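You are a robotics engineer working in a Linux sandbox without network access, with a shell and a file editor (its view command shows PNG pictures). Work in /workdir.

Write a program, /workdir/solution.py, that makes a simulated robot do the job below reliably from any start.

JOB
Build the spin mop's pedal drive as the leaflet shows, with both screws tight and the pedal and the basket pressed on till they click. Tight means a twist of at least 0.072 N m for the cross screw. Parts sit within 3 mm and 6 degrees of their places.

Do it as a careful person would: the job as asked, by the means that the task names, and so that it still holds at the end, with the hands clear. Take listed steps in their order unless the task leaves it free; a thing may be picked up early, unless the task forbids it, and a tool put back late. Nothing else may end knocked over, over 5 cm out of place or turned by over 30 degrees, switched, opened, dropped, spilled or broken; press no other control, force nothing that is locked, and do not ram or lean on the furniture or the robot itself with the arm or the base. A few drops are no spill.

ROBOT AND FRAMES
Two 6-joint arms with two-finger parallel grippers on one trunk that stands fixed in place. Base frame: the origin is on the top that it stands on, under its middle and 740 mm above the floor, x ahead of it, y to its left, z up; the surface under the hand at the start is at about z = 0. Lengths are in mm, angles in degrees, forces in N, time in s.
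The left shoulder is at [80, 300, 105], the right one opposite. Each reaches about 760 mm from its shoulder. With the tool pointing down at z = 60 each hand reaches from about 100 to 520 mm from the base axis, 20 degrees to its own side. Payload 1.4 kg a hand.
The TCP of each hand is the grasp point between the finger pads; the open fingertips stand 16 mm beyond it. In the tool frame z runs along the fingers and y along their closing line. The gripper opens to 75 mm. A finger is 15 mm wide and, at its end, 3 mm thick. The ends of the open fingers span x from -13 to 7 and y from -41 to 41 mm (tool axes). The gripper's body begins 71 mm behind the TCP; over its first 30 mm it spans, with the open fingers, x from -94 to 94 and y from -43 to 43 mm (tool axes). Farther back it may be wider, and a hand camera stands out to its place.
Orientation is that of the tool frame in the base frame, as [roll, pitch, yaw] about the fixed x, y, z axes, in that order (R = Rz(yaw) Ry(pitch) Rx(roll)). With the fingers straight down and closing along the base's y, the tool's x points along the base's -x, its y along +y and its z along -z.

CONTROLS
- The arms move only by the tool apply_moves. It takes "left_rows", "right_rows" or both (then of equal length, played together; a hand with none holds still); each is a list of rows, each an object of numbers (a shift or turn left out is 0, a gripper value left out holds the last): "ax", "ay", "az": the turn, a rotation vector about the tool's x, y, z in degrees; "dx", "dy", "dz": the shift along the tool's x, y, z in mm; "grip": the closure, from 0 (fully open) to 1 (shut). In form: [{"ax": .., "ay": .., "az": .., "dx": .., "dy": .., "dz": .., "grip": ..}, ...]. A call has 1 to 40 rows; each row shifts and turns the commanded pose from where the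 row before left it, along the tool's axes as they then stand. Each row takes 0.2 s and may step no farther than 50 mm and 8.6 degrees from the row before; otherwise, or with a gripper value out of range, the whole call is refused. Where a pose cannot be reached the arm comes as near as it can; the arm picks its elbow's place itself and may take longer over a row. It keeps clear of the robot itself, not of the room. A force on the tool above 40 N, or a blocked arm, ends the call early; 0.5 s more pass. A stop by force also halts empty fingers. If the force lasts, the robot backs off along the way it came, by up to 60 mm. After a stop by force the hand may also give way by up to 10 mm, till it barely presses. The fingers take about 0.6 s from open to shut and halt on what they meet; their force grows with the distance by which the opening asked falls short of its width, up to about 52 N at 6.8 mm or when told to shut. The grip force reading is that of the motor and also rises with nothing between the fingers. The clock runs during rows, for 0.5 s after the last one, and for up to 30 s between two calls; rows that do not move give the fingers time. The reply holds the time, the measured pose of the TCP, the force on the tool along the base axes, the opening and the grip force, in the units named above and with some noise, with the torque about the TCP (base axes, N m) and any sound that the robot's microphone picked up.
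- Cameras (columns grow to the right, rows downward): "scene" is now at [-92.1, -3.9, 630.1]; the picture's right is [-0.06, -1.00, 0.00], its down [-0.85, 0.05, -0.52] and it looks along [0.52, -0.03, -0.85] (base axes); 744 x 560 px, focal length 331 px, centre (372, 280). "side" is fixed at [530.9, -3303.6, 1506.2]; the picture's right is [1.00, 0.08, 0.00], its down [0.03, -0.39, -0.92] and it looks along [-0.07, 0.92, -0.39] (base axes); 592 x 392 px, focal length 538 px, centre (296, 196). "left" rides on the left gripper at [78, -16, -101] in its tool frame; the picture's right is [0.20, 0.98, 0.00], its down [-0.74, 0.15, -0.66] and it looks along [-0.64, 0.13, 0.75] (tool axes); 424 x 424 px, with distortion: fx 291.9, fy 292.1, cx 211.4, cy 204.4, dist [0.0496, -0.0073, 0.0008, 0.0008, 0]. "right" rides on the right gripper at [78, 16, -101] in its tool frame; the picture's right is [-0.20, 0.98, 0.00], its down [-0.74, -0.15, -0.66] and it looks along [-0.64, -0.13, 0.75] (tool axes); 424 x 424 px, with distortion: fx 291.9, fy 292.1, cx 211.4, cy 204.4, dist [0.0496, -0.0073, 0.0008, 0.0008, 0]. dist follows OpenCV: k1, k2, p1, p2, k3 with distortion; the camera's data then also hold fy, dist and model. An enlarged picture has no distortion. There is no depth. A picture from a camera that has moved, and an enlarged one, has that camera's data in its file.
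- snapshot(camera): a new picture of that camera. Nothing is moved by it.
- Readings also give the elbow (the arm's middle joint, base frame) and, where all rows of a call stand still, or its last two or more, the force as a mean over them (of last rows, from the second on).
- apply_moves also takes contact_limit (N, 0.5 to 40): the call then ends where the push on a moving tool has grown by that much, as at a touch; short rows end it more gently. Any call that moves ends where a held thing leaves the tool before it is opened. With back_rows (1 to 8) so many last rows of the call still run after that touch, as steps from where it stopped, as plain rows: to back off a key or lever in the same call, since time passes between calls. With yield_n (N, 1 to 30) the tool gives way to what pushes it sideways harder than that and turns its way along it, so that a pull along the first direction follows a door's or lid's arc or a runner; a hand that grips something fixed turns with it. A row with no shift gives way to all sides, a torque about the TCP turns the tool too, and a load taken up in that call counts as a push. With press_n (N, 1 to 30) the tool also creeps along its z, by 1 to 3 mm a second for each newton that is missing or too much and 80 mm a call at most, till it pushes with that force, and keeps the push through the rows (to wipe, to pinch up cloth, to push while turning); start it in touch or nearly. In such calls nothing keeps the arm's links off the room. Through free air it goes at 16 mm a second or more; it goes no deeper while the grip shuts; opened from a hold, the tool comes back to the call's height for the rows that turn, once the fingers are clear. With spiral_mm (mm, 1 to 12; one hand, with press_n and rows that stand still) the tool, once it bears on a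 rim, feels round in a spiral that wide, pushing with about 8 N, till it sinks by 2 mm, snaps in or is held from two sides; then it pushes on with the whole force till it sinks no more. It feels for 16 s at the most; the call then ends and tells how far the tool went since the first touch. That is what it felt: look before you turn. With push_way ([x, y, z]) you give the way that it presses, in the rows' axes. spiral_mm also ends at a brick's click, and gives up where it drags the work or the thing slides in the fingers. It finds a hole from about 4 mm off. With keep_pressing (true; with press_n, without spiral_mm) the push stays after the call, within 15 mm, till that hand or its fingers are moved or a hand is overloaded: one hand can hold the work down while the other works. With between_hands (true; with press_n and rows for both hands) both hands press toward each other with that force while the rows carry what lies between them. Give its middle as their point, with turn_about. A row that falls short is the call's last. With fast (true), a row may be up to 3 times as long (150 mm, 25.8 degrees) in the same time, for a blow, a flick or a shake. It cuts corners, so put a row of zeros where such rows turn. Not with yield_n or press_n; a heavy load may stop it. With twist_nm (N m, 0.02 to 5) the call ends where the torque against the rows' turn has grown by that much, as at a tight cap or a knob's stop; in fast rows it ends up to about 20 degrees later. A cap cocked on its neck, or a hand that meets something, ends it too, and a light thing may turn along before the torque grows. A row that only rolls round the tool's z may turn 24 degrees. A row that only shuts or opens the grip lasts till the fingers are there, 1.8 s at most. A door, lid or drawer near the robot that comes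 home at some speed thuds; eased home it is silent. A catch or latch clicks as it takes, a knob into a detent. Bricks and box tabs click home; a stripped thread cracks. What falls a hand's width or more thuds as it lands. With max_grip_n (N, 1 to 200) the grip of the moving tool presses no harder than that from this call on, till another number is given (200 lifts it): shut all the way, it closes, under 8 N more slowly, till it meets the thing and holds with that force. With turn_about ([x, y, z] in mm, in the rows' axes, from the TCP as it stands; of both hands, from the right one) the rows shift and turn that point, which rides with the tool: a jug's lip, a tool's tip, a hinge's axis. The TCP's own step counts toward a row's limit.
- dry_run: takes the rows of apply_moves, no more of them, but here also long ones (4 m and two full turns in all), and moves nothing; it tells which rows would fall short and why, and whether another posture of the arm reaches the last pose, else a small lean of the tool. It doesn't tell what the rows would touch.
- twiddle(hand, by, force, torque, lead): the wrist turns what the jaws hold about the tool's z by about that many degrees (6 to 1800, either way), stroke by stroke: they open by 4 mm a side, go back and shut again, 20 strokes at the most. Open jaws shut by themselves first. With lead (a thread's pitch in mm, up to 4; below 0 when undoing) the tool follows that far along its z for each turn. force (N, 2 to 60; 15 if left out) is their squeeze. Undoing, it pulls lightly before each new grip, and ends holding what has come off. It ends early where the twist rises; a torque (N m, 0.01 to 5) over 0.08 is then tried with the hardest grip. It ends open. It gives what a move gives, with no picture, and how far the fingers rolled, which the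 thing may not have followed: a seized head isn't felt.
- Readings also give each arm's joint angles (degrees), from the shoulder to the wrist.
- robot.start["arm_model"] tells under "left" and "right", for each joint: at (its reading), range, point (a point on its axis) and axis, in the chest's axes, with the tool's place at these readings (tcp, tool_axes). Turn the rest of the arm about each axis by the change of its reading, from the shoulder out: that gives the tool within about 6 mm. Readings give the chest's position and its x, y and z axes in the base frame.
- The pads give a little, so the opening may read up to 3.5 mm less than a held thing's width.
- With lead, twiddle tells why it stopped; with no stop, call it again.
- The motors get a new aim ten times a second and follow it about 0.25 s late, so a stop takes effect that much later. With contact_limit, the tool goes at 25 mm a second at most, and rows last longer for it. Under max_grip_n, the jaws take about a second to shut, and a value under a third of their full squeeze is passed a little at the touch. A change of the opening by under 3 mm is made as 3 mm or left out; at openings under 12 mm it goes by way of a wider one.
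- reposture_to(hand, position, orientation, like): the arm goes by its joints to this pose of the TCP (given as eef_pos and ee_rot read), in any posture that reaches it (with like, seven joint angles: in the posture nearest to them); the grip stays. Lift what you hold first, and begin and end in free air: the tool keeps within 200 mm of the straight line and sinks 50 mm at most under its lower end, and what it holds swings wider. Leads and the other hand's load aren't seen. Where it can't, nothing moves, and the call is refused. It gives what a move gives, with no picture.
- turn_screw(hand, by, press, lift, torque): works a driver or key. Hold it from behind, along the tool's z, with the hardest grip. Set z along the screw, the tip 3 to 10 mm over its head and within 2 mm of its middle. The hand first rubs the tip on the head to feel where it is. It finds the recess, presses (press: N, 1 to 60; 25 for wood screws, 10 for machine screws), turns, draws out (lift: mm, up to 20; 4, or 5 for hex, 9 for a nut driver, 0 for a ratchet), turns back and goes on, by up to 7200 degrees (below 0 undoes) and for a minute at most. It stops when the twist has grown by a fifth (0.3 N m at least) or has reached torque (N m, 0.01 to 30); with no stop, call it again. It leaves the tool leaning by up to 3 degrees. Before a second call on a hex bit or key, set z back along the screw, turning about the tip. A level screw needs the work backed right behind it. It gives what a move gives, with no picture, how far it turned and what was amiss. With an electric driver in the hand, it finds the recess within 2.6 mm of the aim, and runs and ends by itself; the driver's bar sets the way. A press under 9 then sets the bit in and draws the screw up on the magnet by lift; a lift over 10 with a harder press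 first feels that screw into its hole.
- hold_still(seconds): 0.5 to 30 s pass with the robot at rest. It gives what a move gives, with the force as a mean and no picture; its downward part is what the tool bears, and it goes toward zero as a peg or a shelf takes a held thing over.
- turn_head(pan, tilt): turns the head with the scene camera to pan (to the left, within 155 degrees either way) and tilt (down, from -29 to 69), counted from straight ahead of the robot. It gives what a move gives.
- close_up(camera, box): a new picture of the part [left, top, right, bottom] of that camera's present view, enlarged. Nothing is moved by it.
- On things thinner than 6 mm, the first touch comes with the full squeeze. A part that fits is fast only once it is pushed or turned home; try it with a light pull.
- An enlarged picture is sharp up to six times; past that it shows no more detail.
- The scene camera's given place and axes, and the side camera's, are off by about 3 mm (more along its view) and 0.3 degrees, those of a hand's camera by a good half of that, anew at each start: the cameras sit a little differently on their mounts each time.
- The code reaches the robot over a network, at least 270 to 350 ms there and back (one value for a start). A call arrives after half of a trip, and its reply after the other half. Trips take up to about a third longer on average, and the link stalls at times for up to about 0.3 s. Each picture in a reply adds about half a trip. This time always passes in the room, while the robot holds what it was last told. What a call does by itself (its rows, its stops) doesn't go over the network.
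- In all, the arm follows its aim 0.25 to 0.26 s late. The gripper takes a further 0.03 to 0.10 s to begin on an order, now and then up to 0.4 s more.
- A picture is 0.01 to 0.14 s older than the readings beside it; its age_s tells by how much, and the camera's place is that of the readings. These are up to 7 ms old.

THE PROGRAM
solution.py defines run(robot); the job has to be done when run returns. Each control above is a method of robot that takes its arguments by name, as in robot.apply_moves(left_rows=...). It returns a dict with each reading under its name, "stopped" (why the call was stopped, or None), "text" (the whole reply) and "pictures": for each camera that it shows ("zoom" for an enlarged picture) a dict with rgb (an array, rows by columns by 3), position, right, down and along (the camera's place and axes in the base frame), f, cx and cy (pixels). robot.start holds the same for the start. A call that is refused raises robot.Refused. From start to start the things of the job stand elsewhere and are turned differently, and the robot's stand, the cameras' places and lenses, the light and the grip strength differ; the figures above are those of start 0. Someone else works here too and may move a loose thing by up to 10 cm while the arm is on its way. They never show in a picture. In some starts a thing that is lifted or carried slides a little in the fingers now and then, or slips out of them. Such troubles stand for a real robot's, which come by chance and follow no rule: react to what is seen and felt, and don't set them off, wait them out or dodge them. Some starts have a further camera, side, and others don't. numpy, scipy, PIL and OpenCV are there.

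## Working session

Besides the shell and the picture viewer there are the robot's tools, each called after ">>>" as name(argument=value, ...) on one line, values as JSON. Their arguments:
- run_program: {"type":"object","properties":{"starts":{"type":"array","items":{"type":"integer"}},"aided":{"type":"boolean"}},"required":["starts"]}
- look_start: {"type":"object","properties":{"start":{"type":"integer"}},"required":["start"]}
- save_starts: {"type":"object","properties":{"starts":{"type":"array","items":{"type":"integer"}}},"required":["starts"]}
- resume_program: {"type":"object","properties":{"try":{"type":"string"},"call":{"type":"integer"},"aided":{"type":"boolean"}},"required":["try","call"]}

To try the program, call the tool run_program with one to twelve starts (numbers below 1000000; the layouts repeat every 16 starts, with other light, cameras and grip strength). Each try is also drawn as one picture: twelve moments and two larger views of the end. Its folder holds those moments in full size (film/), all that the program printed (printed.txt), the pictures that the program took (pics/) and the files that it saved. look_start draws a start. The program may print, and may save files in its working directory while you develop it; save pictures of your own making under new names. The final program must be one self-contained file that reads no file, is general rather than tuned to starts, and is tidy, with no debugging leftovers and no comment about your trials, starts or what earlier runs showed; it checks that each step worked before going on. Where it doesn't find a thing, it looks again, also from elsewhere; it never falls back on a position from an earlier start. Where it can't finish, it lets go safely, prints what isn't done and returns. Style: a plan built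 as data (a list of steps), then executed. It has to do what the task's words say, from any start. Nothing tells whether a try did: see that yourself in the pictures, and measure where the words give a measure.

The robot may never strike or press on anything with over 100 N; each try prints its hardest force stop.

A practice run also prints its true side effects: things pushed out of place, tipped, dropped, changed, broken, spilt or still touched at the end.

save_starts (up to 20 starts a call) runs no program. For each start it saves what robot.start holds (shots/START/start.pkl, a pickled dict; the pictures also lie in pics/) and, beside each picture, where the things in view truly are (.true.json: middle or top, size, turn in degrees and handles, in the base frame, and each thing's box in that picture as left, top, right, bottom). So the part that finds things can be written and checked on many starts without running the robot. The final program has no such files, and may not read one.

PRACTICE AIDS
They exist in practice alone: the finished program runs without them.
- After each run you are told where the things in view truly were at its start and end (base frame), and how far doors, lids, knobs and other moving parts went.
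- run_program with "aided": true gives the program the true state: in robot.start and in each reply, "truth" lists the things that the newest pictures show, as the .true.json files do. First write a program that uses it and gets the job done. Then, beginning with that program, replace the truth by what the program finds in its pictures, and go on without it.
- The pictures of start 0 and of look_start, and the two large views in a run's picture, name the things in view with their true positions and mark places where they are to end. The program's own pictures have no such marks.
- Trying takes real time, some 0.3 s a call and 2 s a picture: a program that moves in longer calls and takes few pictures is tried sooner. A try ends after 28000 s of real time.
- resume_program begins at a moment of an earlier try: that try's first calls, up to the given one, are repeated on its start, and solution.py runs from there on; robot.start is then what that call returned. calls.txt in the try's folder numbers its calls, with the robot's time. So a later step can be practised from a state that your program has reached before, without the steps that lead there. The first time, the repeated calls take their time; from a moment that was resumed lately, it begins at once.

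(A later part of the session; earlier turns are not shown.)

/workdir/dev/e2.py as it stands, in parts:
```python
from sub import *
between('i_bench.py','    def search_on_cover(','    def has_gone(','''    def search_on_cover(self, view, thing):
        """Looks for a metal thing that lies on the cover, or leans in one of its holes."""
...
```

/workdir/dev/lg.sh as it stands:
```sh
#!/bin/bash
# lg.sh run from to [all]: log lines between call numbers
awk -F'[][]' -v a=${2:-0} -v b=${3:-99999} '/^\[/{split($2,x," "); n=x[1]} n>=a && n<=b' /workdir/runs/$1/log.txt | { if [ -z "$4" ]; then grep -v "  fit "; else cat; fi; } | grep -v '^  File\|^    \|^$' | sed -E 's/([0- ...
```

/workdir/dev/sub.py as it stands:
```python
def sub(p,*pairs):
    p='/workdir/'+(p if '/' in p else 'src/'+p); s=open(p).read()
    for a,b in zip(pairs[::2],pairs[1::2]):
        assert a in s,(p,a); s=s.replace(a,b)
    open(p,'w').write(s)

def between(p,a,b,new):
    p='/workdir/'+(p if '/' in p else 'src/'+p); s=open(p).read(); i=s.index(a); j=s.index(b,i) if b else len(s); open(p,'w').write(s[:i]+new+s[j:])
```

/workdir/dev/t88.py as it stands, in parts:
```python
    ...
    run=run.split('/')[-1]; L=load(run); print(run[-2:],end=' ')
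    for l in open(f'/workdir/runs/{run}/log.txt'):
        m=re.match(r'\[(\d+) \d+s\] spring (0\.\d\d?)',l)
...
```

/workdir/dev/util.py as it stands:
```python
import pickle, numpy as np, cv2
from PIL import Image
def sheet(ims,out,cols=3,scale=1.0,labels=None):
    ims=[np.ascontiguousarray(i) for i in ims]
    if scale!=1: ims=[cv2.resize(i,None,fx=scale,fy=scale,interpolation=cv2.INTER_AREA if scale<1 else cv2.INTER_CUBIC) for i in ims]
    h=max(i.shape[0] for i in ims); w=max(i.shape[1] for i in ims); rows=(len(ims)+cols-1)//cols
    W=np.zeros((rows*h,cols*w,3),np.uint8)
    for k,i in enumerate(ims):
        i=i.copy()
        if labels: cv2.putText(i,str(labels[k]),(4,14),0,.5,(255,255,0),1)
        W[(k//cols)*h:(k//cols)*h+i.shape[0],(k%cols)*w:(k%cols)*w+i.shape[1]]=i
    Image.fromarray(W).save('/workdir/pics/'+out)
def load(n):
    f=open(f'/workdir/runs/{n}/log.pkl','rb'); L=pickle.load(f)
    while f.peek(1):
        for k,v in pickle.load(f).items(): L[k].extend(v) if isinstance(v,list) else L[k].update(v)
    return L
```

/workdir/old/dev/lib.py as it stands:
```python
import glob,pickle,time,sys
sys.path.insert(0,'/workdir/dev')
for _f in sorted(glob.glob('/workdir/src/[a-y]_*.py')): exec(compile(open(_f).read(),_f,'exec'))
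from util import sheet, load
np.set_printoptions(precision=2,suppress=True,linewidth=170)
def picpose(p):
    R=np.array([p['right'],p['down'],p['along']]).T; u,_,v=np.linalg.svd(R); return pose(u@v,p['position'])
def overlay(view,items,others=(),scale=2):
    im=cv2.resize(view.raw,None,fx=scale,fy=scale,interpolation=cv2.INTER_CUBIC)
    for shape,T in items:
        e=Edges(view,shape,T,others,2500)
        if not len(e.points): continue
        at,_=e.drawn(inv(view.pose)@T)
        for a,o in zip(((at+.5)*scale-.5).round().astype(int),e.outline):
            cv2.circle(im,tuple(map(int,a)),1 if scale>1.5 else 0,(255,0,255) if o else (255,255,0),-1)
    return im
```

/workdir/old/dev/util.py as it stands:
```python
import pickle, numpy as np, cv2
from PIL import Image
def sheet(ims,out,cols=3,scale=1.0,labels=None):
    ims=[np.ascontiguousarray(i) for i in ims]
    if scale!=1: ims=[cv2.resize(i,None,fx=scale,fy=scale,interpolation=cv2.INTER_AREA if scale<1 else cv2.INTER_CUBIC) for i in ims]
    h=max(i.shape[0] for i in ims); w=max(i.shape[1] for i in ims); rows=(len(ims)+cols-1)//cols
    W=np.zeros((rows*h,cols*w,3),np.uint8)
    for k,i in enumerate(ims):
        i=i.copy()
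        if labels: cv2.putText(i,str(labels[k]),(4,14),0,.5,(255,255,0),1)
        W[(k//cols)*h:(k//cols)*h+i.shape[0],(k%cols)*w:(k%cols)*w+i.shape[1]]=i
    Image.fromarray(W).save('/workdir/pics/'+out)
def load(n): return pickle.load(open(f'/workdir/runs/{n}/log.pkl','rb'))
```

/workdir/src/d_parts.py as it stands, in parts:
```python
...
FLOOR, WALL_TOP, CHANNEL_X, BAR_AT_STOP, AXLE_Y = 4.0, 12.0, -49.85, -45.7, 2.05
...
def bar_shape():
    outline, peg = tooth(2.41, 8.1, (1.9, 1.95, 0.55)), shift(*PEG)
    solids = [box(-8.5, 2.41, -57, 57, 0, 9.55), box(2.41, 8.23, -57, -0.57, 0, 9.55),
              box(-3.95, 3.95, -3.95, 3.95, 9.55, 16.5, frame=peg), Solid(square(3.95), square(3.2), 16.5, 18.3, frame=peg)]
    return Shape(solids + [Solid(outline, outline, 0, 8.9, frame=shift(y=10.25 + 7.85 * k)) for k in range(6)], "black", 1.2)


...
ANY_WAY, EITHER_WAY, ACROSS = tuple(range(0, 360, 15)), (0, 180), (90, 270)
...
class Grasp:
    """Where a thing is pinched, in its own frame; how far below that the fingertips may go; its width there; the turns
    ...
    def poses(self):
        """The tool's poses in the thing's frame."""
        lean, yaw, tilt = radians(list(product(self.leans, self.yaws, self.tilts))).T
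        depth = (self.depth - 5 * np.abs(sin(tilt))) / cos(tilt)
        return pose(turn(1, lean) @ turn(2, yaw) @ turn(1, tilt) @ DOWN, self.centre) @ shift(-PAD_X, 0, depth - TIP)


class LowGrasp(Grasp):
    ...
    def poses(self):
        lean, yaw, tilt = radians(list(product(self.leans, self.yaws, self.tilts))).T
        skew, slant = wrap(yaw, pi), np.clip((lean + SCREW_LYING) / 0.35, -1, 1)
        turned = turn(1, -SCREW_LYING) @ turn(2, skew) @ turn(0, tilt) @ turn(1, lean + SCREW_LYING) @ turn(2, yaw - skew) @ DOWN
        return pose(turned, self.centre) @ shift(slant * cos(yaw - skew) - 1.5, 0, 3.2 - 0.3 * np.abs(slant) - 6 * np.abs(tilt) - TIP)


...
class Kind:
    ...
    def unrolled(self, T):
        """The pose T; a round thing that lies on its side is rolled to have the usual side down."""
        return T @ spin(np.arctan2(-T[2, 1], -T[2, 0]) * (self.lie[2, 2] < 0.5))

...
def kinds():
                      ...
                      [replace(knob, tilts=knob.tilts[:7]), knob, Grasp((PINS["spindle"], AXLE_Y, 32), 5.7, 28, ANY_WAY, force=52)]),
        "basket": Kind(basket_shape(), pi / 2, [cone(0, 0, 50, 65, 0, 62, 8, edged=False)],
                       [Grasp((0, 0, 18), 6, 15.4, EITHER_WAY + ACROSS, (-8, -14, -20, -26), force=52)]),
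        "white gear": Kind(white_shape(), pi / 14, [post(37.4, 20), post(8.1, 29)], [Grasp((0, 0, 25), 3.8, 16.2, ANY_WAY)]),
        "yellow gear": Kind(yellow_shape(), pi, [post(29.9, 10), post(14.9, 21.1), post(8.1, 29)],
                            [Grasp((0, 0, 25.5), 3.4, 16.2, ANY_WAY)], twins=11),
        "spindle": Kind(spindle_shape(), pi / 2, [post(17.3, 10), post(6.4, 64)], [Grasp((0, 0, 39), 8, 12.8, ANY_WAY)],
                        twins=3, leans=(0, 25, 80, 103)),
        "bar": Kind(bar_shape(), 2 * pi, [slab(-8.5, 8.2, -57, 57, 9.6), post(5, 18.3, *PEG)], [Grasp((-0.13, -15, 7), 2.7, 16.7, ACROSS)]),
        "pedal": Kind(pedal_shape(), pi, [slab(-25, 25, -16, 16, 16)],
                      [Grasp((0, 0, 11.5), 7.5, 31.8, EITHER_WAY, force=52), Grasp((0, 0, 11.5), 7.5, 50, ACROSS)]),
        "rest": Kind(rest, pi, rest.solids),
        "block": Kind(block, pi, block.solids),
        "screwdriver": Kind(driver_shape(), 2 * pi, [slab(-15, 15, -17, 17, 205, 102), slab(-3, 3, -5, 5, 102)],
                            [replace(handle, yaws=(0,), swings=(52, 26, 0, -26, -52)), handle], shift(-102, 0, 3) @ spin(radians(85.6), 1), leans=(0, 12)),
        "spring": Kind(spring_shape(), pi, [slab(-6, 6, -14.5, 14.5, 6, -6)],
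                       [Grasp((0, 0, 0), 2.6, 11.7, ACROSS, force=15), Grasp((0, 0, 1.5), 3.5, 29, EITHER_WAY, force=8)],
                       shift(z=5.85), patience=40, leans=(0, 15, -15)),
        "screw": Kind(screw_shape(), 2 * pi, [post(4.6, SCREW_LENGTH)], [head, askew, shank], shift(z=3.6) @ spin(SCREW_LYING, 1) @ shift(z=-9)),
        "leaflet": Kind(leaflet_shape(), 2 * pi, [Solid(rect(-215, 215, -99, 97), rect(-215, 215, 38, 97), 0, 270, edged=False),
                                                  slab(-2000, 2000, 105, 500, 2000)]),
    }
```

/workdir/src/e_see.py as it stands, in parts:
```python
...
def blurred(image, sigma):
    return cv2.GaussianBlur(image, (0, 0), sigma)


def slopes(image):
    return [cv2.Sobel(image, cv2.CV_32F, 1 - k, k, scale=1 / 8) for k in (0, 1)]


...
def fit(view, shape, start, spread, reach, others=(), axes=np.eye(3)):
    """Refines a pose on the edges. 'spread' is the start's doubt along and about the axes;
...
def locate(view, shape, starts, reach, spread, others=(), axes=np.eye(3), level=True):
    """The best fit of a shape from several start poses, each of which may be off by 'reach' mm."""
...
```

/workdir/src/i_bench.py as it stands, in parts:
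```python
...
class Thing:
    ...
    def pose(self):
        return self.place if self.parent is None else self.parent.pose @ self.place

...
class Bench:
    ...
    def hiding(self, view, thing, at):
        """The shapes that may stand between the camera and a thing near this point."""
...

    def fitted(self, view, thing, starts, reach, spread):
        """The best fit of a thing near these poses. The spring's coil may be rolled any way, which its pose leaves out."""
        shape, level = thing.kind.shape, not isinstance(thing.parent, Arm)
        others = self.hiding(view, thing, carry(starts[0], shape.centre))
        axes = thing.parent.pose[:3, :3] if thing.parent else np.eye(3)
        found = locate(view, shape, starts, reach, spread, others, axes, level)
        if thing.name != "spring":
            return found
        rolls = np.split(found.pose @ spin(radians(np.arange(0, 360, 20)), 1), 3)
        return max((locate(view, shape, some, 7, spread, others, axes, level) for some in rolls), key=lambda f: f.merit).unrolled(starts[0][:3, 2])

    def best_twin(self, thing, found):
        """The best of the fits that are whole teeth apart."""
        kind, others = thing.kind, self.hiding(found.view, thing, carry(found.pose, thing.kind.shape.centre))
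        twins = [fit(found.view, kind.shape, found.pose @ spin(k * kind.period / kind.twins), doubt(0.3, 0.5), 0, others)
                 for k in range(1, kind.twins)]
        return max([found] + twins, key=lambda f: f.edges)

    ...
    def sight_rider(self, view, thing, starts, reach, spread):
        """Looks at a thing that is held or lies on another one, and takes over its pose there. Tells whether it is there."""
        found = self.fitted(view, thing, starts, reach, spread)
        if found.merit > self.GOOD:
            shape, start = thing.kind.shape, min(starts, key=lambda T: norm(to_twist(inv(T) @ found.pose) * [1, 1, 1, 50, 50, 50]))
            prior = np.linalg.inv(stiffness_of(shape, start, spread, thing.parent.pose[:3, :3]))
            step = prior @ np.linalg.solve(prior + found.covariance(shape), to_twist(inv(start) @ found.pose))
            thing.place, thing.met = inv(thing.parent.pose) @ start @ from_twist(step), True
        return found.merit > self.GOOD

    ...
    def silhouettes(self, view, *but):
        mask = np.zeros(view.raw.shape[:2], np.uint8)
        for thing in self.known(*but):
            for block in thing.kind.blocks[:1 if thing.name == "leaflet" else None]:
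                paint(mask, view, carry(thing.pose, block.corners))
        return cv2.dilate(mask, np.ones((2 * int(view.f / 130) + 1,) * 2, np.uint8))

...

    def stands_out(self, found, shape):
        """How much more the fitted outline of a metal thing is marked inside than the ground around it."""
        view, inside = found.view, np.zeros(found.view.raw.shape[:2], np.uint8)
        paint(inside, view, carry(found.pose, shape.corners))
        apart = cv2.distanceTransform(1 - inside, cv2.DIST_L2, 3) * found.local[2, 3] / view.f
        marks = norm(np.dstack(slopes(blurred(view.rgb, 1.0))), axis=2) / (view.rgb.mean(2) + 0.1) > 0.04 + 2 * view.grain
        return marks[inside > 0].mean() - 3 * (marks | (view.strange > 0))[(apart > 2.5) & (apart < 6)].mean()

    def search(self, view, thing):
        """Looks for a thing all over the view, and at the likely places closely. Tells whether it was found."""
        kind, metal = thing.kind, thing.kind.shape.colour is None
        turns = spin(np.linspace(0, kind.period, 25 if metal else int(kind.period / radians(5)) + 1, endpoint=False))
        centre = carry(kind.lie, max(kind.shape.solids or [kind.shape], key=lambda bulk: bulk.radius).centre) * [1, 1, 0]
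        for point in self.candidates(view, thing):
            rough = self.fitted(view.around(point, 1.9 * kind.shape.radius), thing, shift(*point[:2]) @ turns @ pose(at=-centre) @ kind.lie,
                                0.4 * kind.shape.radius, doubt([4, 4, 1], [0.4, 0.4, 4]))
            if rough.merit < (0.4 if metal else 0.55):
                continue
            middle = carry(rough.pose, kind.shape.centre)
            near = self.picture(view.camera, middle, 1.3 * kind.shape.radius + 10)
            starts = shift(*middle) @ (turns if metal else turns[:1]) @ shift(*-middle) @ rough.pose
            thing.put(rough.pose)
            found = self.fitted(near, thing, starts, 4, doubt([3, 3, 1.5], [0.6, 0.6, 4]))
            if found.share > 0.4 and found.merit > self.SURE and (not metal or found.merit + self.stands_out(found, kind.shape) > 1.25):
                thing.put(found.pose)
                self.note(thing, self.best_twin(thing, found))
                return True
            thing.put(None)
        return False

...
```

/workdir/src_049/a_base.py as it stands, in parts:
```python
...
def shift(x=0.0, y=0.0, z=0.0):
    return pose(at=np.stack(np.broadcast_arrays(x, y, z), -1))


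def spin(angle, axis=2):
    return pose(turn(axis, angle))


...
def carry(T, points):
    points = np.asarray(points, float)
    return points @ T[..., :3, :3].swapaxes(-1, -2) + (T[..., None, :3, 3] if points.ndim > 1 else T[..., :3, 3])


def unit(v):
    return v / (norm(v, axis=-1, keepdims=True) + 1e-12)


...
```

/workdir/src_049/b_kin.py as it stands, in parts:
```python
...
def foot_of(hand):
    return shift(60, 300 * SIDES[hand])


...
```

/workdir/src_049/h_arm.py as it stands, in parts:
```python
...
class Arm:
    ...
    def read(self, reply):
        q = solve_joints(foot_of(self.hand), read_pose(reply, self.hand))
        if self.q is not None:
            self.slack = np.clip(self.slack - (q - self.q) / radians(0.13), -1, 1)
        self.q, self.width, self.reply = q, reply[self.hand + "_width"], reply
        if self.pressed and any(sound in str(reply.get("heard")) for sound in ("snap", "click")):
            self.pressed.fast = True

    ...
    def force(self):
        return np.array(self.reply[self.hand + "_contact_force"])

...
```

View /workdir/pics/a.png

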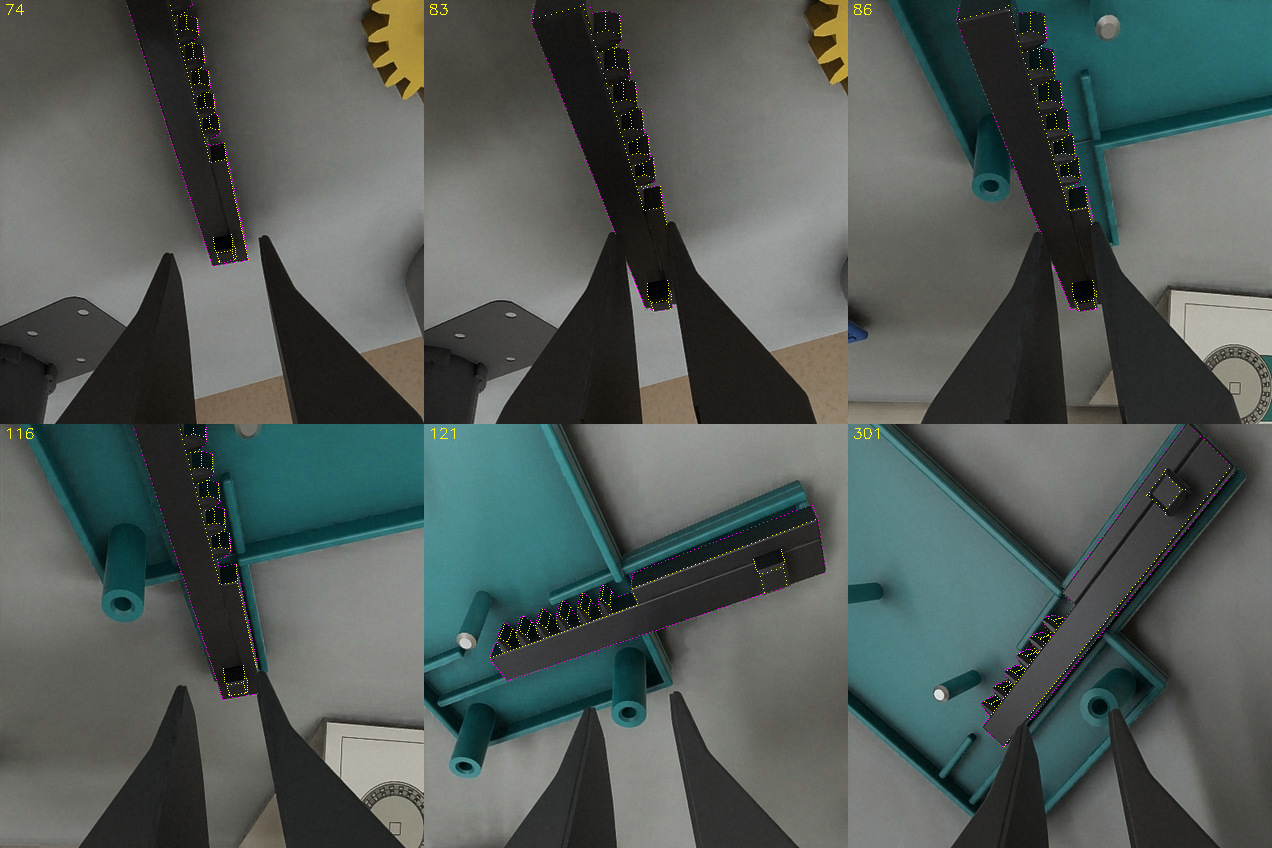

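```bash
cd /workdir/dev; cat > t89.py <<'EOF'
from lib import *
import re,os
for d in sorted(glob.glob('/workdir/runs/04[789]_*')+glob.glob('/workdir/runs/05*_*')):
    run=os.path.basename(d)
    if not os.path.exists(d+'/log.txt'): continue
    txt=open(d+'/log.txt').read()
    m=re.search(r'STATE 1 bar(.*?)STATE',txt,re.S)
    if not m: continue
    C={c[0]:c for c in load(run)['calls']}
    for s in re.finditer(r'\[(\d+) \d+s\] sunk \S+ (\[.*?\]).*\n(?:.*  fit.*\n)*.*seated\? (\[.*?\])',m[1]):
        n=int(s[1]); a,b=C[n][2]['tool'],C[n+1][2]['tool']; dv=b[:3,3]-a[:3,3]
        rad=unit((a[:3,3]-foot_of(C[n][2]['hand'])[:3,3])*[1,1,0])
        print(run[:3],run[9:].rjust(2),'sunk',re.sub(' +',' ',s[2]),'slide %.1f rad %.1f dz %.1f'%(norm(dv[:2]),dv@rad,dv[2]),'Fz',C[n+1][3][C[n][2]['hand']+'_contact_force'][2],'seen',' '.join(s[3].strip('[]').split()[1:4]))
EOF
python t89.py
```

```text
048 32 sunk [0.4 0.2 2.1 0.3 0.6 0.3] slide 5.2 rad 2.6 dz -1.8 Fz 0.6 seen -3.5 0.8 -0.4
048 33 sunk [ 1.6 -1.5 0.4 -0.9 -1.4 0.1] slide 3.1 rad -0.6 dz 0.5 Fz 0.5 seen -5.6 3.4 -1.6
048 34 sunk [ 0.9 -1. 1.6 -0.7 -0.6 -0.1] slide 3.0 rad -0.6 dz -0.1 Fz -0.1 seen -4.1 2.4 -0.6
048 35 sunk [-0.9 -1.1 1.8 -0.4 0.6 -0. ] slide 3.3 rad -0.7 dz -1.2 Fz 0.5 seen -5.4 3.2 -1.6
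048 36 sunk [-0. 2.5 2.1 1.1 -0.1 -0. ] slide 5.2 rad 5.1 dz -0.8 Fz -0.4 seen -0.1 4. 2.
048 38 sunk [-0.1 -1.1 2.6 -1. -0.8 0.2] slide 3.0 rad -3.0 dz -2.6 Fz 0.2 seen -3.7 1.5 -0.7
048 39 sunk [-0.3 2. 1.9 0.8 0.7 0.1] slide 4.8 rad 4.8 dz -0.5 Fz -0.6 seen -0.1 3.4 1.3
048 40 sunk [-1.2 -1.4 1.2 -1.4 0.4 -0.1] slide 2.7 rad -1.2 dz -0.3 Fz 1.6 seen -6.6 5.8 -2.9
048 42 sunk [ 2.1 -1.7 2.1 -1.3 -1.2 -0.2] slide 2.9 rad -0.6 dz -0.8 Fz 0.7 seen -5.9 4.1 -2.
048 43 sunk [ 0.5 -0.8 -0.6 -0.7 -0.8 -0.1] slide 3.1 rad -1.9 dz 1.3 Fz 2.4 seen -7.8 7.6 -3.9
048 46 sunk [-1.6 -1. 1.2 -1. 0.9 -0.1] slide 4.0 rad -1.1 dz -0.6 Fz 2.6 seen -4.4 3.7 -2.1
048 47 sunk [-0.5 -1.5 0.3 -1.2 0.6 -0. ] slide 3.0 rad -1.9 dz 0.4 Fz 0.4 seen -5.8 2.8 -0.8
049 48 sunk [-0.3 0.1 1.6 0.1 0.6 -0. ] slide 4.3 rad 2.1 dz 0.5 Fz 1.0 seen -6.5 5.4 -1.9
049 50 sunk [-0.5 -1.9 1. -1. 0.7 0.1] slide 3.2 rad -2.4 dz 1.1 Fz 0.1 seen -5.8 3.5 -1.6
049 51 sunk [-0.7 1.5 2. 0.7 0.7 0.1] slide 4.0 rad 3.4 dz -0.7 Fz -1.8 seen 2.8 7.1 2.4
049 52 sunk [ 0.3 1.6 2.8 1.4 -0.2 -0.1] slide 3.4 rad 3.4 dz -1.5 Fz 1.6 seen -2.3 0.8 0.1
049 53 sunk [-0.6 -0.7 2.3 -0.9 0.8 0. ] slide 3.5 rad -1.4 dz -2.3 Fz 0.8 seen -4.3 1.3 -0.1
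049 57 sunk [-0.7 1.1 1.4 0.1 1.2 0. ] slide 5.1 rad 4.5 dz -0.0 Fz -0.5 seen 2.1 6.4 2.
049 58 sunk [-0.9 0.4 2.1 0.2 0.5 -0.1] slide 4.1 rad 3.0 dz -0.7 Fz 1.8 seen -2.9 -0. -0.1
049 59 sunk [ 1.1 -2.3 2.3 -1.6 -0.7 0.1] slide 2.3 rad -0.9 dz -0.9 Fz -0.8 seen -4.7 2.4 -0.9
049 60 sunk [ 0.5 1.6 2.2 0.5 -0.4 -0. ] slide 6.1 rad 5.9 dz -0.9 Fz 0.0 seen -1.7 1.7 0.1
049 61 sunk [-1. 0.5 4.2 -0.4 1. 0.2] slide 5.8 rad -2.4 dz -4.0 Fz 0.8 seen -5.7 3.1 -1.1
049 62 sunk [-1.6 -1.1 1.3 -0.6 0.4 0.1] slide 3.4 rad -0.1 dz -0.4 Fz 1.4 seen -2.9 1.1 -0.6
049 63 sunk [ 1. 0.6 0.9 1.4 -0.1 0.1] slide 2.6 rad 1.7 dz 0.5 Fz 0.2 seen -2.2 1.2 0.4
050  0 sunk [-1.4 1. 0.6 0.3 1.2 0. ] slide 5.2 rad 3.1 dz 1.3 Fz 0.1 seen 0. 5.6 2.3
050  1 sunk [ 1.6 -1.7 0.6 -1.1 -0.5 -0.1] slide 3.0 rad -1.6 dz 1.0 Fz 0.7 seen -5.4 3.6 -1.8
050 11 sunk [-0.5 -1.7 1.8 -1.2 0.4 0.2] slide 1.4 rad -1.4 dz -0.8 Fz -0.2 seen -4.3 4. -1.9
050  2 sunk [-0.7 1.3 2.7 -0.7 0.3 0. ] slide 3.0 rad -2.4 dz -0.8 Fz 1.0 seen -3.4 3.2 -1.1
050  3 sunk [ 1. 1.5 2.1 1.1 -0.4 0.1] slide 4.1 rad 3.2 dz -1.6 Fz 1.6 seen 0.6 4.6 1.7
050  4 sunk [ 0.3 1.6 2.3 1.8 0.2 -0. ] slide 3.2 rad 3.2 dz -0.6 Fz 0.7 seen -1.4 1.8 0.7
050  5 sunk [-0.9 -0.5 1.9 -1. 0.6 -0.1] slide 2.7 rad -1.1 dz -1.9 Fz -0.6 seen -6. 3.1 -1.1
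050  6 sunk [ 0.8 -0.8 1.2 -0.5 -0.7 -0. ] slide 3.6 rad -0.8 dz 0.2 Fz -0.4 seen -6.8 5.5 -2.4
050  7 sunk [-0.1 0.1 4.5 0.3 -0.3 -0. ] slide 6.2 rad 6.2 dz 0.0 Fz 1.7 seen -6. 3.4 -2.8
050  7 sunk [-0.5 0.4 2.2 1.1 1. 0.2] slide 0.7 rad 0.3 dz 0.7 Fz 2.0 seen 0.1 3.7 -2.7
050  7 sunk [-0.2 0.1 3.7 1. 0.1 -0.1] slide 4.6 rad 4.4 dz -0.3 Fz 1.3 seen -2.5 7.8 1.4
050  8 sunk [-1.3 -0.7 1.3 -1. 0.3 0. ] slide 2.8 rad -1.1 dz -0.2 Fz 1.4 seen -4.3 1.9 -0.8
050  9 sunk [-0.3 -0.3 4.1 -0.5 0.7 -0.2] slide 4.1 rad -0.8 dz -2.4 Fz 0.6 seen -4.7 2.7 -1.2
```

```bash
cd /workdir/dev; cat > t90.py <<'EOF'
from lib import *
import os
for d in sorted(glob.glob('/workdir/runs/04[9]_*')+glob.glob('/workdir/runs/05*_*')):
    run=os.path.basename(d); St=load(run)['states']; out=[]
    for lab in ('2 spring','3 yellow gear' if run<'050' else 'end'):
        if lab in St:
            T=pickle.loads(St[lab])['things']; out.append(T['bar']['place'][:2,3])
    if out: print(run,*out,T['spring']['place'][:3,3] if T['spring']['place'] is not None else None)
EOF
python t90.py; sed -n '/^class Fit/,$p' ../src/e_see.py
```

```text
049_start48 [-50.88 -45.53] [-49.99 -45.16] [-51.83  29.07  10.7 ]
049_start50 [-50.8  -45.42] [-50.21 -45.19] [-53.01  27.69  10.7 ]
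049_start51 [-49.93 -41.97] [-49.84 -44.45] [-52.96  29.14  10.7 ]
049_start52 [-49.96 -44.34] [-49.86 -44.55] [-51.97  28.46  10.7 ]
049_start53 [-49.71 -46.29] [-49.5  -45.25] [-53.43  28.58  10.7 ]
049_start57 [-50.76 -44.51] [-50.05 -44.66] [-52.39  28.67  10.7 ]
049_start58 [-49.15 -44.88] [ 0.   0.  11.6]
049_start59 [-49.7  -46.68] [-49.69 -45.02] [-51.55  31.29  10.7 ]
049_start60 [-50.39 -43.66] [-50.25 -44.66] [-52.7   28.48  10.7 ]
049_start61 [-51.75 -45.35] [-49.57 -45.05] [-52.31  28.27  10.7 ]
049_start62 [-48.77 -44.92] [-49.09 -44.56] [-52.97  28.53  10.7 ]
049_start63 [-49.49 -44.2 ] [-49.32 -44.52] [-51.86  29.65  10.7 ]
050_start0 [-49.59 -44.53] [-49.57 -44.69] [-51.57  29.55  10.7 ]
050_start1 [-49.43 -45.09] [-49.96 -44.78] [-53.35  27.99  10.7 ]
050_start10 [359.55 160.66] [ 0.   0.  11.6]
050_start11 [-50.52 -43.32] [-50.28 -43.22] [-51.4   27.03  10.7 ]
050_start2 [-50.91 -42.23] [-50.2  -42.29] [-53.24  28.55  10.7 ]
050_start3 [-48.87 -44.35] [-49.32 -45.06] [-52.91  29.33  13.91]
050_start4 [-49.86 -43.43] [-49.66 -44.28] [-52.7   28.76  10.7 ]
050_start5 [-50.54 -44.73] [-49.91 -44.38] [-51.81  28.66  10.7 ]
050_start6 [-49.47 -45.12] [-49.86 -44.99] [-51.91  28.81  10.7 ]
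050_start7 [-49.99 -46.95] [-49.3  -46.84] [-51.74  30.58  10.7 ]
050_start8 [-49.87 -46.31] [-49.77 -45.01] [-53.25  27.62  10.7 ]
050_start9 [-49.37 -46.69] [-49.13 -44.99] [-53.31  28.83  10.7 ]
class Fit:
    """A shape fitted to a picture: its pose, the share of its outline and of all its edges that the picture
    bears out, the share of them that is in sight, and the information on the pose."""
    view: View
    pose: np.ndarray
    outline: float = 0.0
    edges: float = 0.0
    share: float = 0.0
    information: np.ndarray = field(default_factory=lambda: np.zeros((6, 6)))

    def __post_init__(self):
        self.local = inv(self.view.pose) @ self.pose
        self.merit = (self.outline + self.edges) / 2

    def unrolled(self, up):
        """The fit of a coil, told for a frame that has its z towards 'up'. A roll looks much like a shift along the coil,
        which is therefore in doubt by another mm."""
        roll = spin(np.arctan2(*up @ self.pose[:3, [0, 2]]), 1)
        H = adjoint(roll).T @ self.information @ adjoint(roll)
        return replace(self, pose=self.pose @ roll, information=H - np.outer(H[1], H[1]) / (H[1, 1] + 1))

    def covariance(self, shape):
        """The doubt of the pose, with that which flaws of the shape add, most of all to its distance."""
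        depth = (inv(self.local)[:3, 3] - shape.centre) * shape.flaw / shape.radius
        flaws = np.diag(np.r_[[0.1] * 3, [shape.flaw / shape.radius] * 3] ** 2) + np.pad(np.outer(depth, depth), (0, 3))
        return np.linalg.inv(self.information + np.diag(doubt(100, 60) ** -2)) + flaws


def stiffness_of(shape, T, spread, axes):
    """The information on a twist of the shape at T, given the doubt of its middle along and about the axes."""
    into = adjoint(pose(axes.T @ T[:3, :3]) @ pose(at=-shape.centre))
    return into.T @ np.diag(1 / spread ** 2) @ into


def fit(view, shape, start, spread, reach, others=(), axes=np.eye(3)):
    """Refines a pose on the edges. 'spread' is the start's doubt along and about the axes;
    'reach' is how far, in mm, the edges are sought at first."""
    stiffness, T = stiffness_of(shape, start, spread, axes), start
    for stage, share in enumerate((1, 0.7, 0.45, 0.25, 0.12, 0, 0)):
        if stage in (0, 2, 5):
            edges = Edges(view, shape, T, others)
            if len(edges.points) < 12:
                return Fit(view, start)
        local = inv(view.pose) @ T
        pixels = max(2.5, min(45, share * reach * view.f / max(carry(local, shape.centre)[2], 50)))
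        found, normal, weight = edges.search(local, pixels)
        trust = min(1, 150 / len(weight)) / (0.15 * pixels) ** 2
        for narrow in (1.6, 1.0, 0.7):
            H, push, miss = edges.terms(inv(view.pose) @ T, found, normal, weight * trust, narrow * pixels)
            T = T @ from_twist(np.linalg.solve(H + stiffness, push - stiffness @ to_twist(inv(start) @ T)))
    borne = (np.abs(miss) < 1.3) & (weight > 0.03)
    outline = (borne & (weight > 0.05))[edges.outline].mean() if edges.outline.sum() > 12 else borne.mean()
    return Fit(view, T, outline, borne.mean(), edges.share, H)


def sweep(view, shape, T, reach, others=(), level=True):
    """Slides the shape's edges over the picture by up to 'reach' mm. Gives the best score and the pose there,
    at the same height or, if not 'level', at the same distance."""
    edges = Edges(view, shape, T, others, 250)
    if len(edges.points) < 12:
        return 0.0, T
    local = inv(view.pose) @ T
    middle = carry(local, shape.centre)
    scale = 2 ** (np.round(2 * np.log2(min(1, max(middle[2], 50) / (view.f * shape.grain * 0.8)))) / 2)
    at, normal = edges.drawn(local)
    at = ((at + 0.5) * scale - 0.5).round().astype(int)
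    low, span = at.min(0), int(reach * view.f / max(middle[2], 50) * scale) + 1
    template = np.zeros((*(at.max(0) - low + 1)[::-1], 4), np.float32)
    nx, ny = normal.T
    np.add.at(template, tuple((at - low).T[::-1]), np.c_[nx * nx - ny * ny, 2 * nx * ny, normal * edges.outline[:, None]])
    window = cv2.warpAffine(view.features(shape.colour, scale), np.float32([[1, 0, span - low[0]], [0, 1, span - low[1]]]),
                            (template.shape[1] + 2 * span, template.shape[0] + 2 * span), flags=cv2.INTER_NEAREST)
    _, score, _, best = cv2.minMaxLoc(cv2.matchTemplate(window, template, cv2.TM_CCORR) / len(at))
    pixel, centre = view.pixel(middle) + (np.array(best) - span) / scale, carry(T, shape.centre)
    there = view.on_level(pixel, centre[2]) if level else view.pose[:3, 3] + view.rays(pixel) * middle[2]
    return score, pose(at=there - centre) @ T


def locate(view, shape, starts, reach, spread, others=(), axes=np.eye(3), level=True):
    """The best fit of a shape from several start poses, each of which may be off by 'reach' mm."""
    swept = sorted((sweep(view, shape, T, reach, others, level) for T in starts), key=lambda s: -s[0])
    if reach > 15:
        near = carry(swept[0][1], shape.centre)
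        swept = [sweep(view, shape, pose(at=near - carry(T, shape.centre)) @ T, 0.3 * shape.radius + 3, others, level) for T in starts]
        swept.sort(key=lambda s: -s[0])
    fits = [fit(view, shape, T, spread, 1.5 * shape.grain + 0.03 * shape.radius, others, axes) for T in [starts[0]] + [T for _, T in swept[:3]]]
    return max(fits, key=lambda f: f.merit * min(1, 0.5 + f.share / 0.3) + 0.02 * (f is fits[0]))
```

```bash
cd /workdir; bash dev/lg.sh 050_start10 499 630 all | grep "screw 1" | awk '{split($7,a,"/"); if (a[1]+a[2]>1.15 || $4!="scene") print}' | cut -c1-110 | head -30; cd dev;  python - <<'EOF'
from lib import *
L=load('050_start10')
last=None
for n,T in L['truth']:
    s=[(t['centre'],t['yaw']) for t in T if t['name']=='cross screw' and t['centre'][1]>-300]
    if s and s!=last: print(n,s); last=s
EOF
```

```text
[499 724s] TROUBLE the screw 1 has slipped from the fingers 
[517 730s] fit scene screw 1 0.93/0.93 sh1.00 d [ 0.5 -4.7 -0.3] r [-0.1 0.1 85.6]
[518 730s] fit scene screw 1 0.99/0.92 sh1.00 d [-0.2 0.5 0.3] r [0.4 0. 4.8]
[519 730s] fit scene screw 1 0.75/0.58 sh1.00 d [-1.9 -7.1 0.4] r [ 0. -0. 99.2]
[522 730s] fit scene screw 1 0.63/0.62 sh0.81 d [-6.1 3.4 -0.3] r [ 1.7 -26.1 14.6]
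[522 730s] fit scene screw 1 0.74/0.62 sh0.90 d [-6.7 6.5 0.5] r [ 9.2 -4.3 44.5]
[522 730s] fit scene screw 1 0.72/0.49 sh0.88 d [-5.5 -3.2 0.1] r [ 3.5 2.7 -11.2]
[522 730s] screw 1 direct 6.07 relay inf
[527 748s] fit right screw 1 0.37/0.40 sh0.88 d [ 1.3 -2.1 -2.8] r [ 1.2 -0.7 -3.2]
[527 748s] TROUBLE the screw 1 is not where it was seen 
[546 759s] fit scene screw 1 0.96/0.94 sh1.00 d [ 0.4 -4.6 -0.2] r [ 0.1 -0. 86.8]
[547 759s] fit scene screw 1 0.96/0.88 sh1.00 d [-0.3 0.3 0.5] r [-0.1 0. 4. ]
[547 759s] fit scene screw 1 0.82/0.66 sh1.00 d [-1.9 0.5 -0.1] r [ 0. -0. 100.7]
[549 759s] fit scene screw 1 0.73/0.62 sh0.75 d [-6.3 7.8 0.2] r [-13.3 4.8 14. ]
[549 759s] screw 1 direct 6.89 relay inf
[554 776s] fit right screw 1 0.32/0.37 sh0.87 d [-0.1 0.2 -0.9] r [-1.8 -1.5 0.5]
[554 776s] TROUBLE the screw 1 is not where it was seen 
[573 787s] fit scene screw 1 0.94/0.93 sh1.00 d [ 0.4 -4.7 -0.3] r [ 0.1 -0. 86.9]
[574 787s] fit scene screw 1 0.98/0.90 sh1.00 d [-0.2 0.3 0.4] r [0.2 0.1 3.5]
[578 787s] fit scene screw 1 0.63/0.55 sh0.75 d [-6.2 7.8 0.1] r [-12.9 5.2 13.3]
[579 787s] fit scene screw 1 0.62/0.58 sh0.92 d [-6. 6.9 0.4] r [19.8 -4.6 46.8]
[580 787s] fit scene screw 1 0.70/0.46 sh0.70 d [-5.2 2.3 0.1] r [-0.4 -6. 45.8]
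[581 787s] fit scene screw 1 0.71/0.53 sh0.64 d [-6.2 -4.4 -0.1] r [15.8 -8.1 30.7]
[596 809s] fit scene screw 1 0.83/0.79 sh1.00 d [-4.2 -7. -0.3] r [ 0.2 0.1 -105.6]
[597 809s] fit scene screw 1 0.81/0.76 sh1.00 d [5.2 2.6 1.4] r [ 0. 0.5 -163.8]
[616 825s] fit scene screw 1 0.92/0.92 sh1.00 d [ 0. -5.1 0. ] r [-0.2 0.2 84.7]
[617 825s] fit scene screw 1 0.98/0.92 sh1.00 d [ 1. 0.8 -1.4] r [ 0.8 -0. 6. ]
[617 825s] fit scene screw 1 0.82/0.82 sh0.21 d [-8.9 -1.8 -0.1] r [ -0. -0. -147.4]
[618 825s] fit scene screw 1 0.60/0.60 sh0.22 d [-0.7 1.4 -0.4] r [-0. 0. -6.]
[618 825s] fit scene screw 1 0.79/0.72 sh0.59 d [-5.5 1.8 -0.3] r [ 0.2 0.3 -68.5]
10 [([173.0, -131.0, 3.0], 101.0)]
458 [([172.0, -132.0, 27.0], 100.0)]
461 [([180.0, 0.0, 43.0], 99.0)]
473 [([180.0, 0.0, 3.0], 97.0)]
491 [([182.0, -3.0, 28.0], 28.0)]
495 [([331.0, 40.0, 69.0], 128.0)]
506 [([282.0, 36.0, 3.0], -177.0)]
```

```bash
cd /workdir/dev; python v.py 050_start10 r518 r547 r574 522 527 r617
```

```text
(no output)
```

View /workdir/pics/a.png

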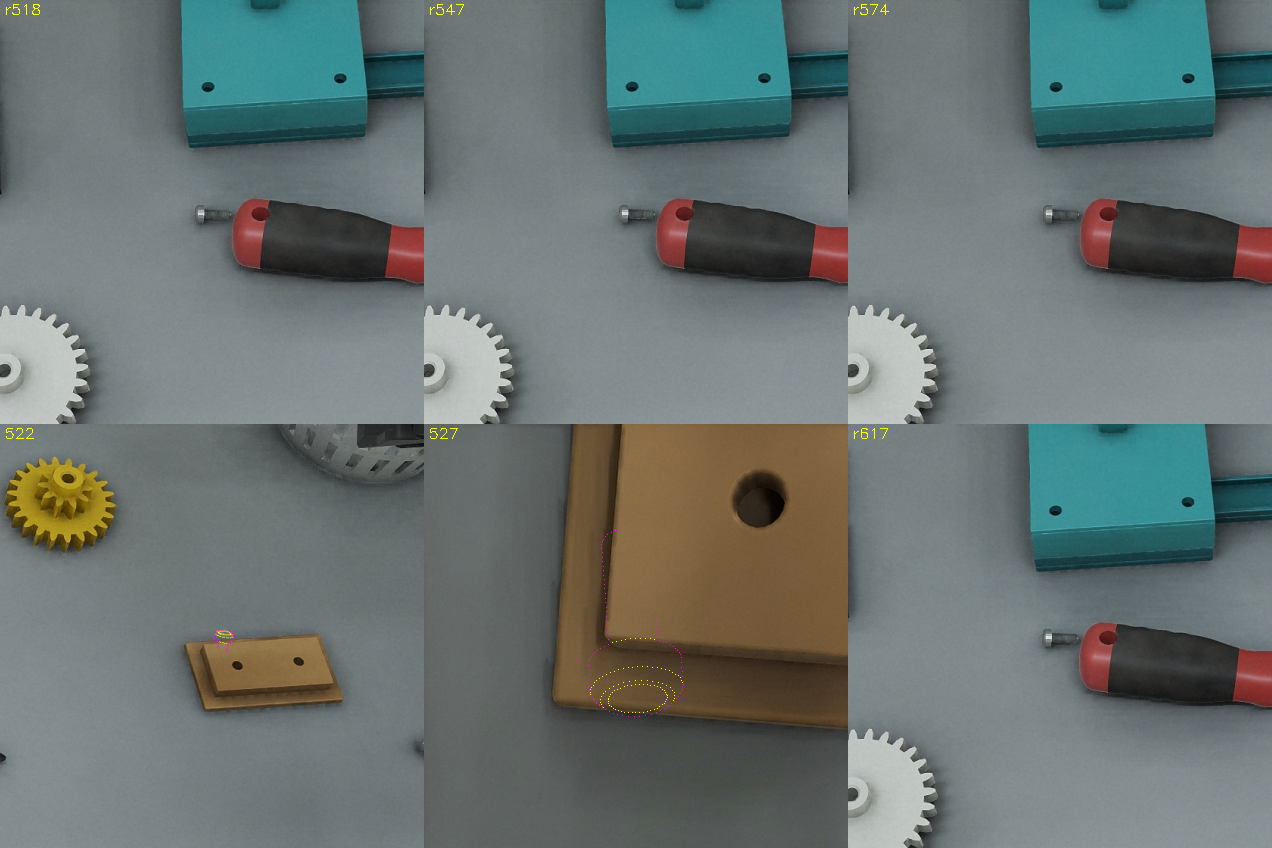

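```bash
cd /workdir; sed -n '1,14p' src/d_parts.py; sed -n '/^class Kind/,/^def kinds/p' src/d_parts.py; sed -n '/def choose_hold/,/^$/p;/def best_hold/,/^$/p;/def ways/,/^$/p;/def pick_costs/,/^$/p' src/k_hand.py; grep -n "def tinted" -A14 src/e_see.py
```

```text
# ---------------------------------------------------------------- the things of the job
# Each has its origin in the middle of its underside, the spring in its very middle. The housing's tongue points along -y.

FLOOR, WALL_TOP, CHANNEL_X, BAR_AT_STOP, AXLE_Y = 4.0, 12.0, -49.85, -45.7, 2.05
PINS = {"white gear": -31.13, "yellow gear": 16.86, "spindle": 59.9}
POSTS = [(-74.25, 34.1), (-74.25, -34.1)]
COVER_SEAT, COVER_TOP, PEG, SQUARE_PHASE = 12.9, 25.1, (-0.25, -42.0), radians(15)
PRESSED_AT = {"pedal": 16.0, "basket": 22.4}
SCREW_SHANK, SCREW_LENGTH, SCREW_LYING, SPRING_ON_REST = 14.0, 18.0, radians(80), 11.6
DECKS = {"cover": (85, 46, COVER_TOP), "housing": (83, 44, FLOOR), "rest": (15, 21, 5.8), "block": (35, 19, 7)}
CARD = shift(y=-94) @ spin(radians(-27), 0)


def housing_shape():
class Kind:
    """A thing's shape, the turn after which it looks the same, the rough solids that the hands keep clear of,
    its grasps (all but the first only serve to move it about the table), how it lies on the table, into how many
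    turns that look nearly alike its period falls, how costly a hold may be before it is rather laid down on the way,
    and by how many degrees it may lean after a fall."""
    shape: Shape
    period: float
    blocks: list
    grasps: list = ()
    lie: np.ndarray = field(default_factory=lambda: np.eye(4))
    twins: int = 1
    patience: float = 9.0
    leans: tuple = (0, 18, 38)

    def resting(self, T):
        """The pose near T in which it lies on the table."""
        return levelled(T @ inv(self.lie)) @ self.lie

    def unrolled(self, T):
        """The pose T; a round thing that lies on its side is rolled to have the usual side down."""
        return T @ spin(np.arctan2(-T[2, 1], -T[2, 0]) * (self.lie[2, 2] < 0.5))

    @cached_property
    def hull(self):
        """Points all over the rough solids."""
        return np.concatenate([np.r_[s.corners, (s.corners + np.roll(s.corners, 1, 0)) / 2] for s in self.blocks])

    @cached_property
    def footprint(self):
        """Points all over the ground that it takes as it lies."""
        corners = carry(self.lie, self.hull)
        grid = np.mgrid[-120:121:12.0, -120:121:12.0, 0:1].reshape(3, -1).T
        under = carry(inv(self.lie), grid)
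        below = np.any([solid.hides(under, np.tile(self.lie[2, :3], (len(under), 1))) for solid in self.blocks], axis=0)
        return np.r_[under[below], self.hull[cv2.convexHull(corners[:, :2].astype(np.float32), returnPoints=False)[:, 0]]]


def kinds():
    def pick_costs(self, arm, thing, grasp):
        """The cost of each of the grasp's poses; those that are askew or near one that has failed cost more."""
        tools = thing.pose @ grasp.poses
        looks = backed_off(thing, tools, 30)
        costs = grasp.cost + awkward(arm, tools, looks) + 4 * np.abs(grasp.poses[:, 2, 1]) + 8 * np.abs(tools[:, 2, 1])
        can = np.isfinite(costs)
        if can.any():
            costs[can] += self.crowded(arm, self.obstacles(arm, thing), tools[can], looks[can], grasp.width + 2 * self.GAP)
        for hand, tool in thing.tried:
            costs += 3 * (hand == arm.hand) * np.exp(-(norm(to_twist(inv(tool) @ tools)[:, 3:], axis=1) / 0.6) ** 2)
        return costs

    def ways(self, thing, grasps):
        """For each arm and grasp, the cost of taking the thing with each pose. A thing in a hand can only stay as it is held."""
        if not isinstance(thing.parent, Arm):
            return {(arm, grasp): self.pick_costs(arm, thing, grasp) for arm in self.arms.values() for grasp in grasps}
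        held = [replace(grasp) for grasp in grasps if grasp.width == thing.parent.grasp.width]
        for grasp in held:
            grasp.poses = inv(thing.place)[None]
        return {(thing.parent, grasp): np.zeros(1) for grasp in held}

    def best_hold(self, arm, thing, grasp, pick_costs, goals, lift):
        """The arm's cheapest way to take the thing and to let it down by 'lift' mm to one of the goals."""
        can, best = np.flatnonzero(np.isfinite(pick_costs)), Hold(np.inf)
        costs = pick_costs[can] + goal_costs(arm, goals, grasp, can, lift)
        order = np.argsort(costs, axis=None)[:min(np.isfinite(costs).sum(), 1500)]
        obstacles = self.obstacles(arm, thing)
        for first in range(0, len(order), 100):
            i, j = np.unravel_index(order[first:first + 100], costs.shape)
            if costs[i[0], j[0]] > best.cost:
                break
            tools = goals[i] @ spin(radians(grasp.swings))[:, None] @ grasp.poses[can[j]]
            total = costs[i, j] + self.crowded(arm, obstacles, tools, raised(tools, lift), grasp.width + 2 * self.LET_GO).max(0)
            k = np.argmin(total)
            if total[k] < best.cost:
                best = Hold(total[k], arm, grasp, grasp.poses[can[j[k]]], goals[i[k]])
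        return best

    def choose_hold(self, thing, goals, lift, grasp):
        return cheapest(self.best_hold(arm, thing, way, costs, goals, lift) for (arm, way), costs in self.ways(thing, [grasp]).items())

95:    def tinted(self, colour):
96-        if colour not in self.tints:
97-            self.tints = {colour: np.vstack([tint(colour, rows) for rows in np.array_split(blurred(self.rgb, 0.7), 8)])}
98-        return self.tints[colour]
99-
100-    def features(self, colour, scale):
101-        """At a reduced scale: the edges' direction (as a doubled angle) and the slope of the tint."""
102-        if (colour, scale) not in self.levels:
103-            small = cv2.resize(self.rgb, None, fx=scale, fy=scale, interpolation=cv2.INTER_AREA)
104-            gx, gy = slopes(blurred(small, 0.6))
105-            strength = (gx * gx + gy * gy).sum(2)
106-            layers = [layer.sum(2) / (strength + 0.04 ** 2) for layer in (gx * gx - gy * gy, 2 * gx * gy)]
107-            layers += [-3 * g for g in slopes(tint(colour, small))] if colour else [0 * strength] * 2
108-            free = cv2.resize(self.free, small.shape[1::-1], interpolation=cv2.INTER_NEAREST)
109-            self.levels[colour, scale] = blurred(np.dstack(layers) * free[..., None], 0.7)
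```

```bash
cd /workdir/dev; cp -r ../src ../src_050; cat > e1.py <<'EOF'
from sub import *
sub('d_parts.py','4.0, 12.0, -49.85, -45.7, 2.05','4.0, 12.0, -49.85, -44.6, 2.05',
'''    and by how many degrees it may lean after a fall."""''','''    by how many degrees it may lean after a fall, and groups of other poses in which it would look much the same."""''',
'''    leans: tuple = (0, 18, 38)
''','''    leans: tuple = (0, 18, 38)
    likenesses: tuple = ()
''',
'''[Grasp((-0.13, -15, 7), 2.7, 16.7, ACROSS)]),''','''[Grasp((-0.13, -15, 7), 2.7, 16.7, ACROSS)],
                    likenesses=([shift(y=BAR_PITCH)], [shift(y=-BAR_PITCH)])),''',
'''shift(y=10.25 + 7.85 * k)''','''shift(y=10.25 + BAR_PITCH * k)''',
'''FLOOR, WALL_TOP, CHANNEL_X, BAR_AT_STOP, AXLE_Y = 4.0, 12.0, -49.85, -44.6, 2.05''','''FLOOR, WALL_TOP, CHANNEL_X, BAR_AT_STOP, BAR_PITCH, AXLE_Y = 4.0, 12.0, -49.85, -44.6, 7.85, 2.05''',
'''shift(z=5.85), patience=40, leans=(0, 15, -15)),''','''shift(z=5.85), patience=40, leans=(0, 15, -15), likenesses=np.split(spin(radians(np.arange(0, 360, 20)), 1), 3)),''')
between('i_bench.py','    def fitted(','    def best_twin(','''    def fitted(self, view, thing, starts, reach, spread):
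        """The best fit of a thing near these poses. The spring's coil may be rolled any way, which its pose leaves out."""
        shape, level = thing.kind.shape, not isinstance(thing.parent, Arm)
        others = self.hiding(view, thing, carry(starts[0], shape.centre))
        axes = thing.parent.pose[:3, :3] if thing.parent else np.eye(3)
        fits = [locate(view, shape, starts, reach, spread, others, axes, level)]
        fits += [locate(view, shape, fits[0].pose @ some, 7, spread, others, axes, level) for some in thing.kind.likenesses]
        found = max(fits, key=lambda f: f.merit + 0.01 * (f is fits[0]))
        return found.unrolled(starts[0][:3, 2]) if thing.name == "spring" else found

''')
sub('i_bench.py','''            shape, start = thing.kind.shape, min(starts, key''','''            starts = [*starts, *(starts[0] @ some[0] for some in thing.kind.likenesses)]
            shape, start = thing.kind.shape, min(starts, key''')
between('i_bench.py','    def stands_out(','    def search(self','''    def stands_out(self, found, thing):
        """How much more the fitted outline of a metal thing is marked inside than the free ground around it."""
        view, inside = found.view, found.mask(thing.kind.shape)
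        apart = cv2.distanceTransform(1 - inside, cv2.DIST_L2, 3) * found.local[2, 3] / view.f
        around = (apart > 2.5) & (apart < 6)
        marks = norm(np.dstack(slopes(blurred(view.rgb, 1.0))), axis=2) / (view.rgb.mean(2) + 0.1) > 0.04 + 2 * view.grain
        return marks[inside > 0].mean() - 3 * ((marks | (view.strange > 0)) & (self.silhouettes(view, thing) == 0))[around].mean()

''')
sub('i_bench.py','self.stands_out(found, kind.shape)','self.stands_out(found, thing)')
EOF
cat sub.py; python e1.py; grep -n "def fitted" -B2 -A14 ../src/i_bench.py; grep -n "paint(" ../src/*.py
```

```text
def sub(p,*pairs):
    p='/workdir/'+(p if '/' in p else 'src/'+p); s=open(p).read()
    for a,b in zip(pairs[::2],pairs[1::2]):
        assert a in s,(p,a); s=s.replace(a,b)
    open(p,'w').write(s)

def between(p,a,b,new):
    p='/workdir/'+(p if '/' in p else 'src/'+p); s=open(p).read(); i=s.index(a); j=s.index(b,i) if b else len(s); open(p,'w').write(s[:i]+new+s[j:])
137-    # ------------------------------------------------------------ looking at things whose place is roughly known
138-
139:    def fitted(self, view, thing, starts, reach, spread):
140-        """The best fit of a thing near these poses. The spring's coil may be rolled any way, which its pose leaves out."""
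141-        shape, level = thing.kind.shape, not isinstance(thing.parent, Arm)
142-        others = self.hiding(view, thing, carry(starts[0], shape.centre))
143-        axes = thing.parent.pose[:3, :3] if thing.parent else np.eye(3)
144-        fits = [locate(view, shape, starts, reach, spread, others, axes, level)]
145-        fits += [locate(view, shape, fits[0].pose @ some, 7, spread, others, axes, level) for some in thing.kind.likenesses]
146-        found = max(fits, key=lambda f: f.merit + 0.01 * (f is fits[0]))
147-        return found.unrolled(starts[0][:3, 2]) if thing.name == "spring" else found
148-
149-    def best_twin(self, thing, found):
150-        """The best of the fits that are whole teeth apart."""
151-        kind, others = thing.kind, self.hiding(found.view, thing, carry(found.pose, thing.kind.shape.centre))
152-        twins = [fit(found.view, kind.shape, found.pose @ spin(k * kind.period / kind.twins), doubt(0.3, 0.5), 0, others)
153-                 for k in range(1, kind.twins)]
../src/i_bench.py:54:def paint(mask, view, points):
../src/i_bench.py:233:                paint(mask, view, carry(thing.pose, block.corners))
```

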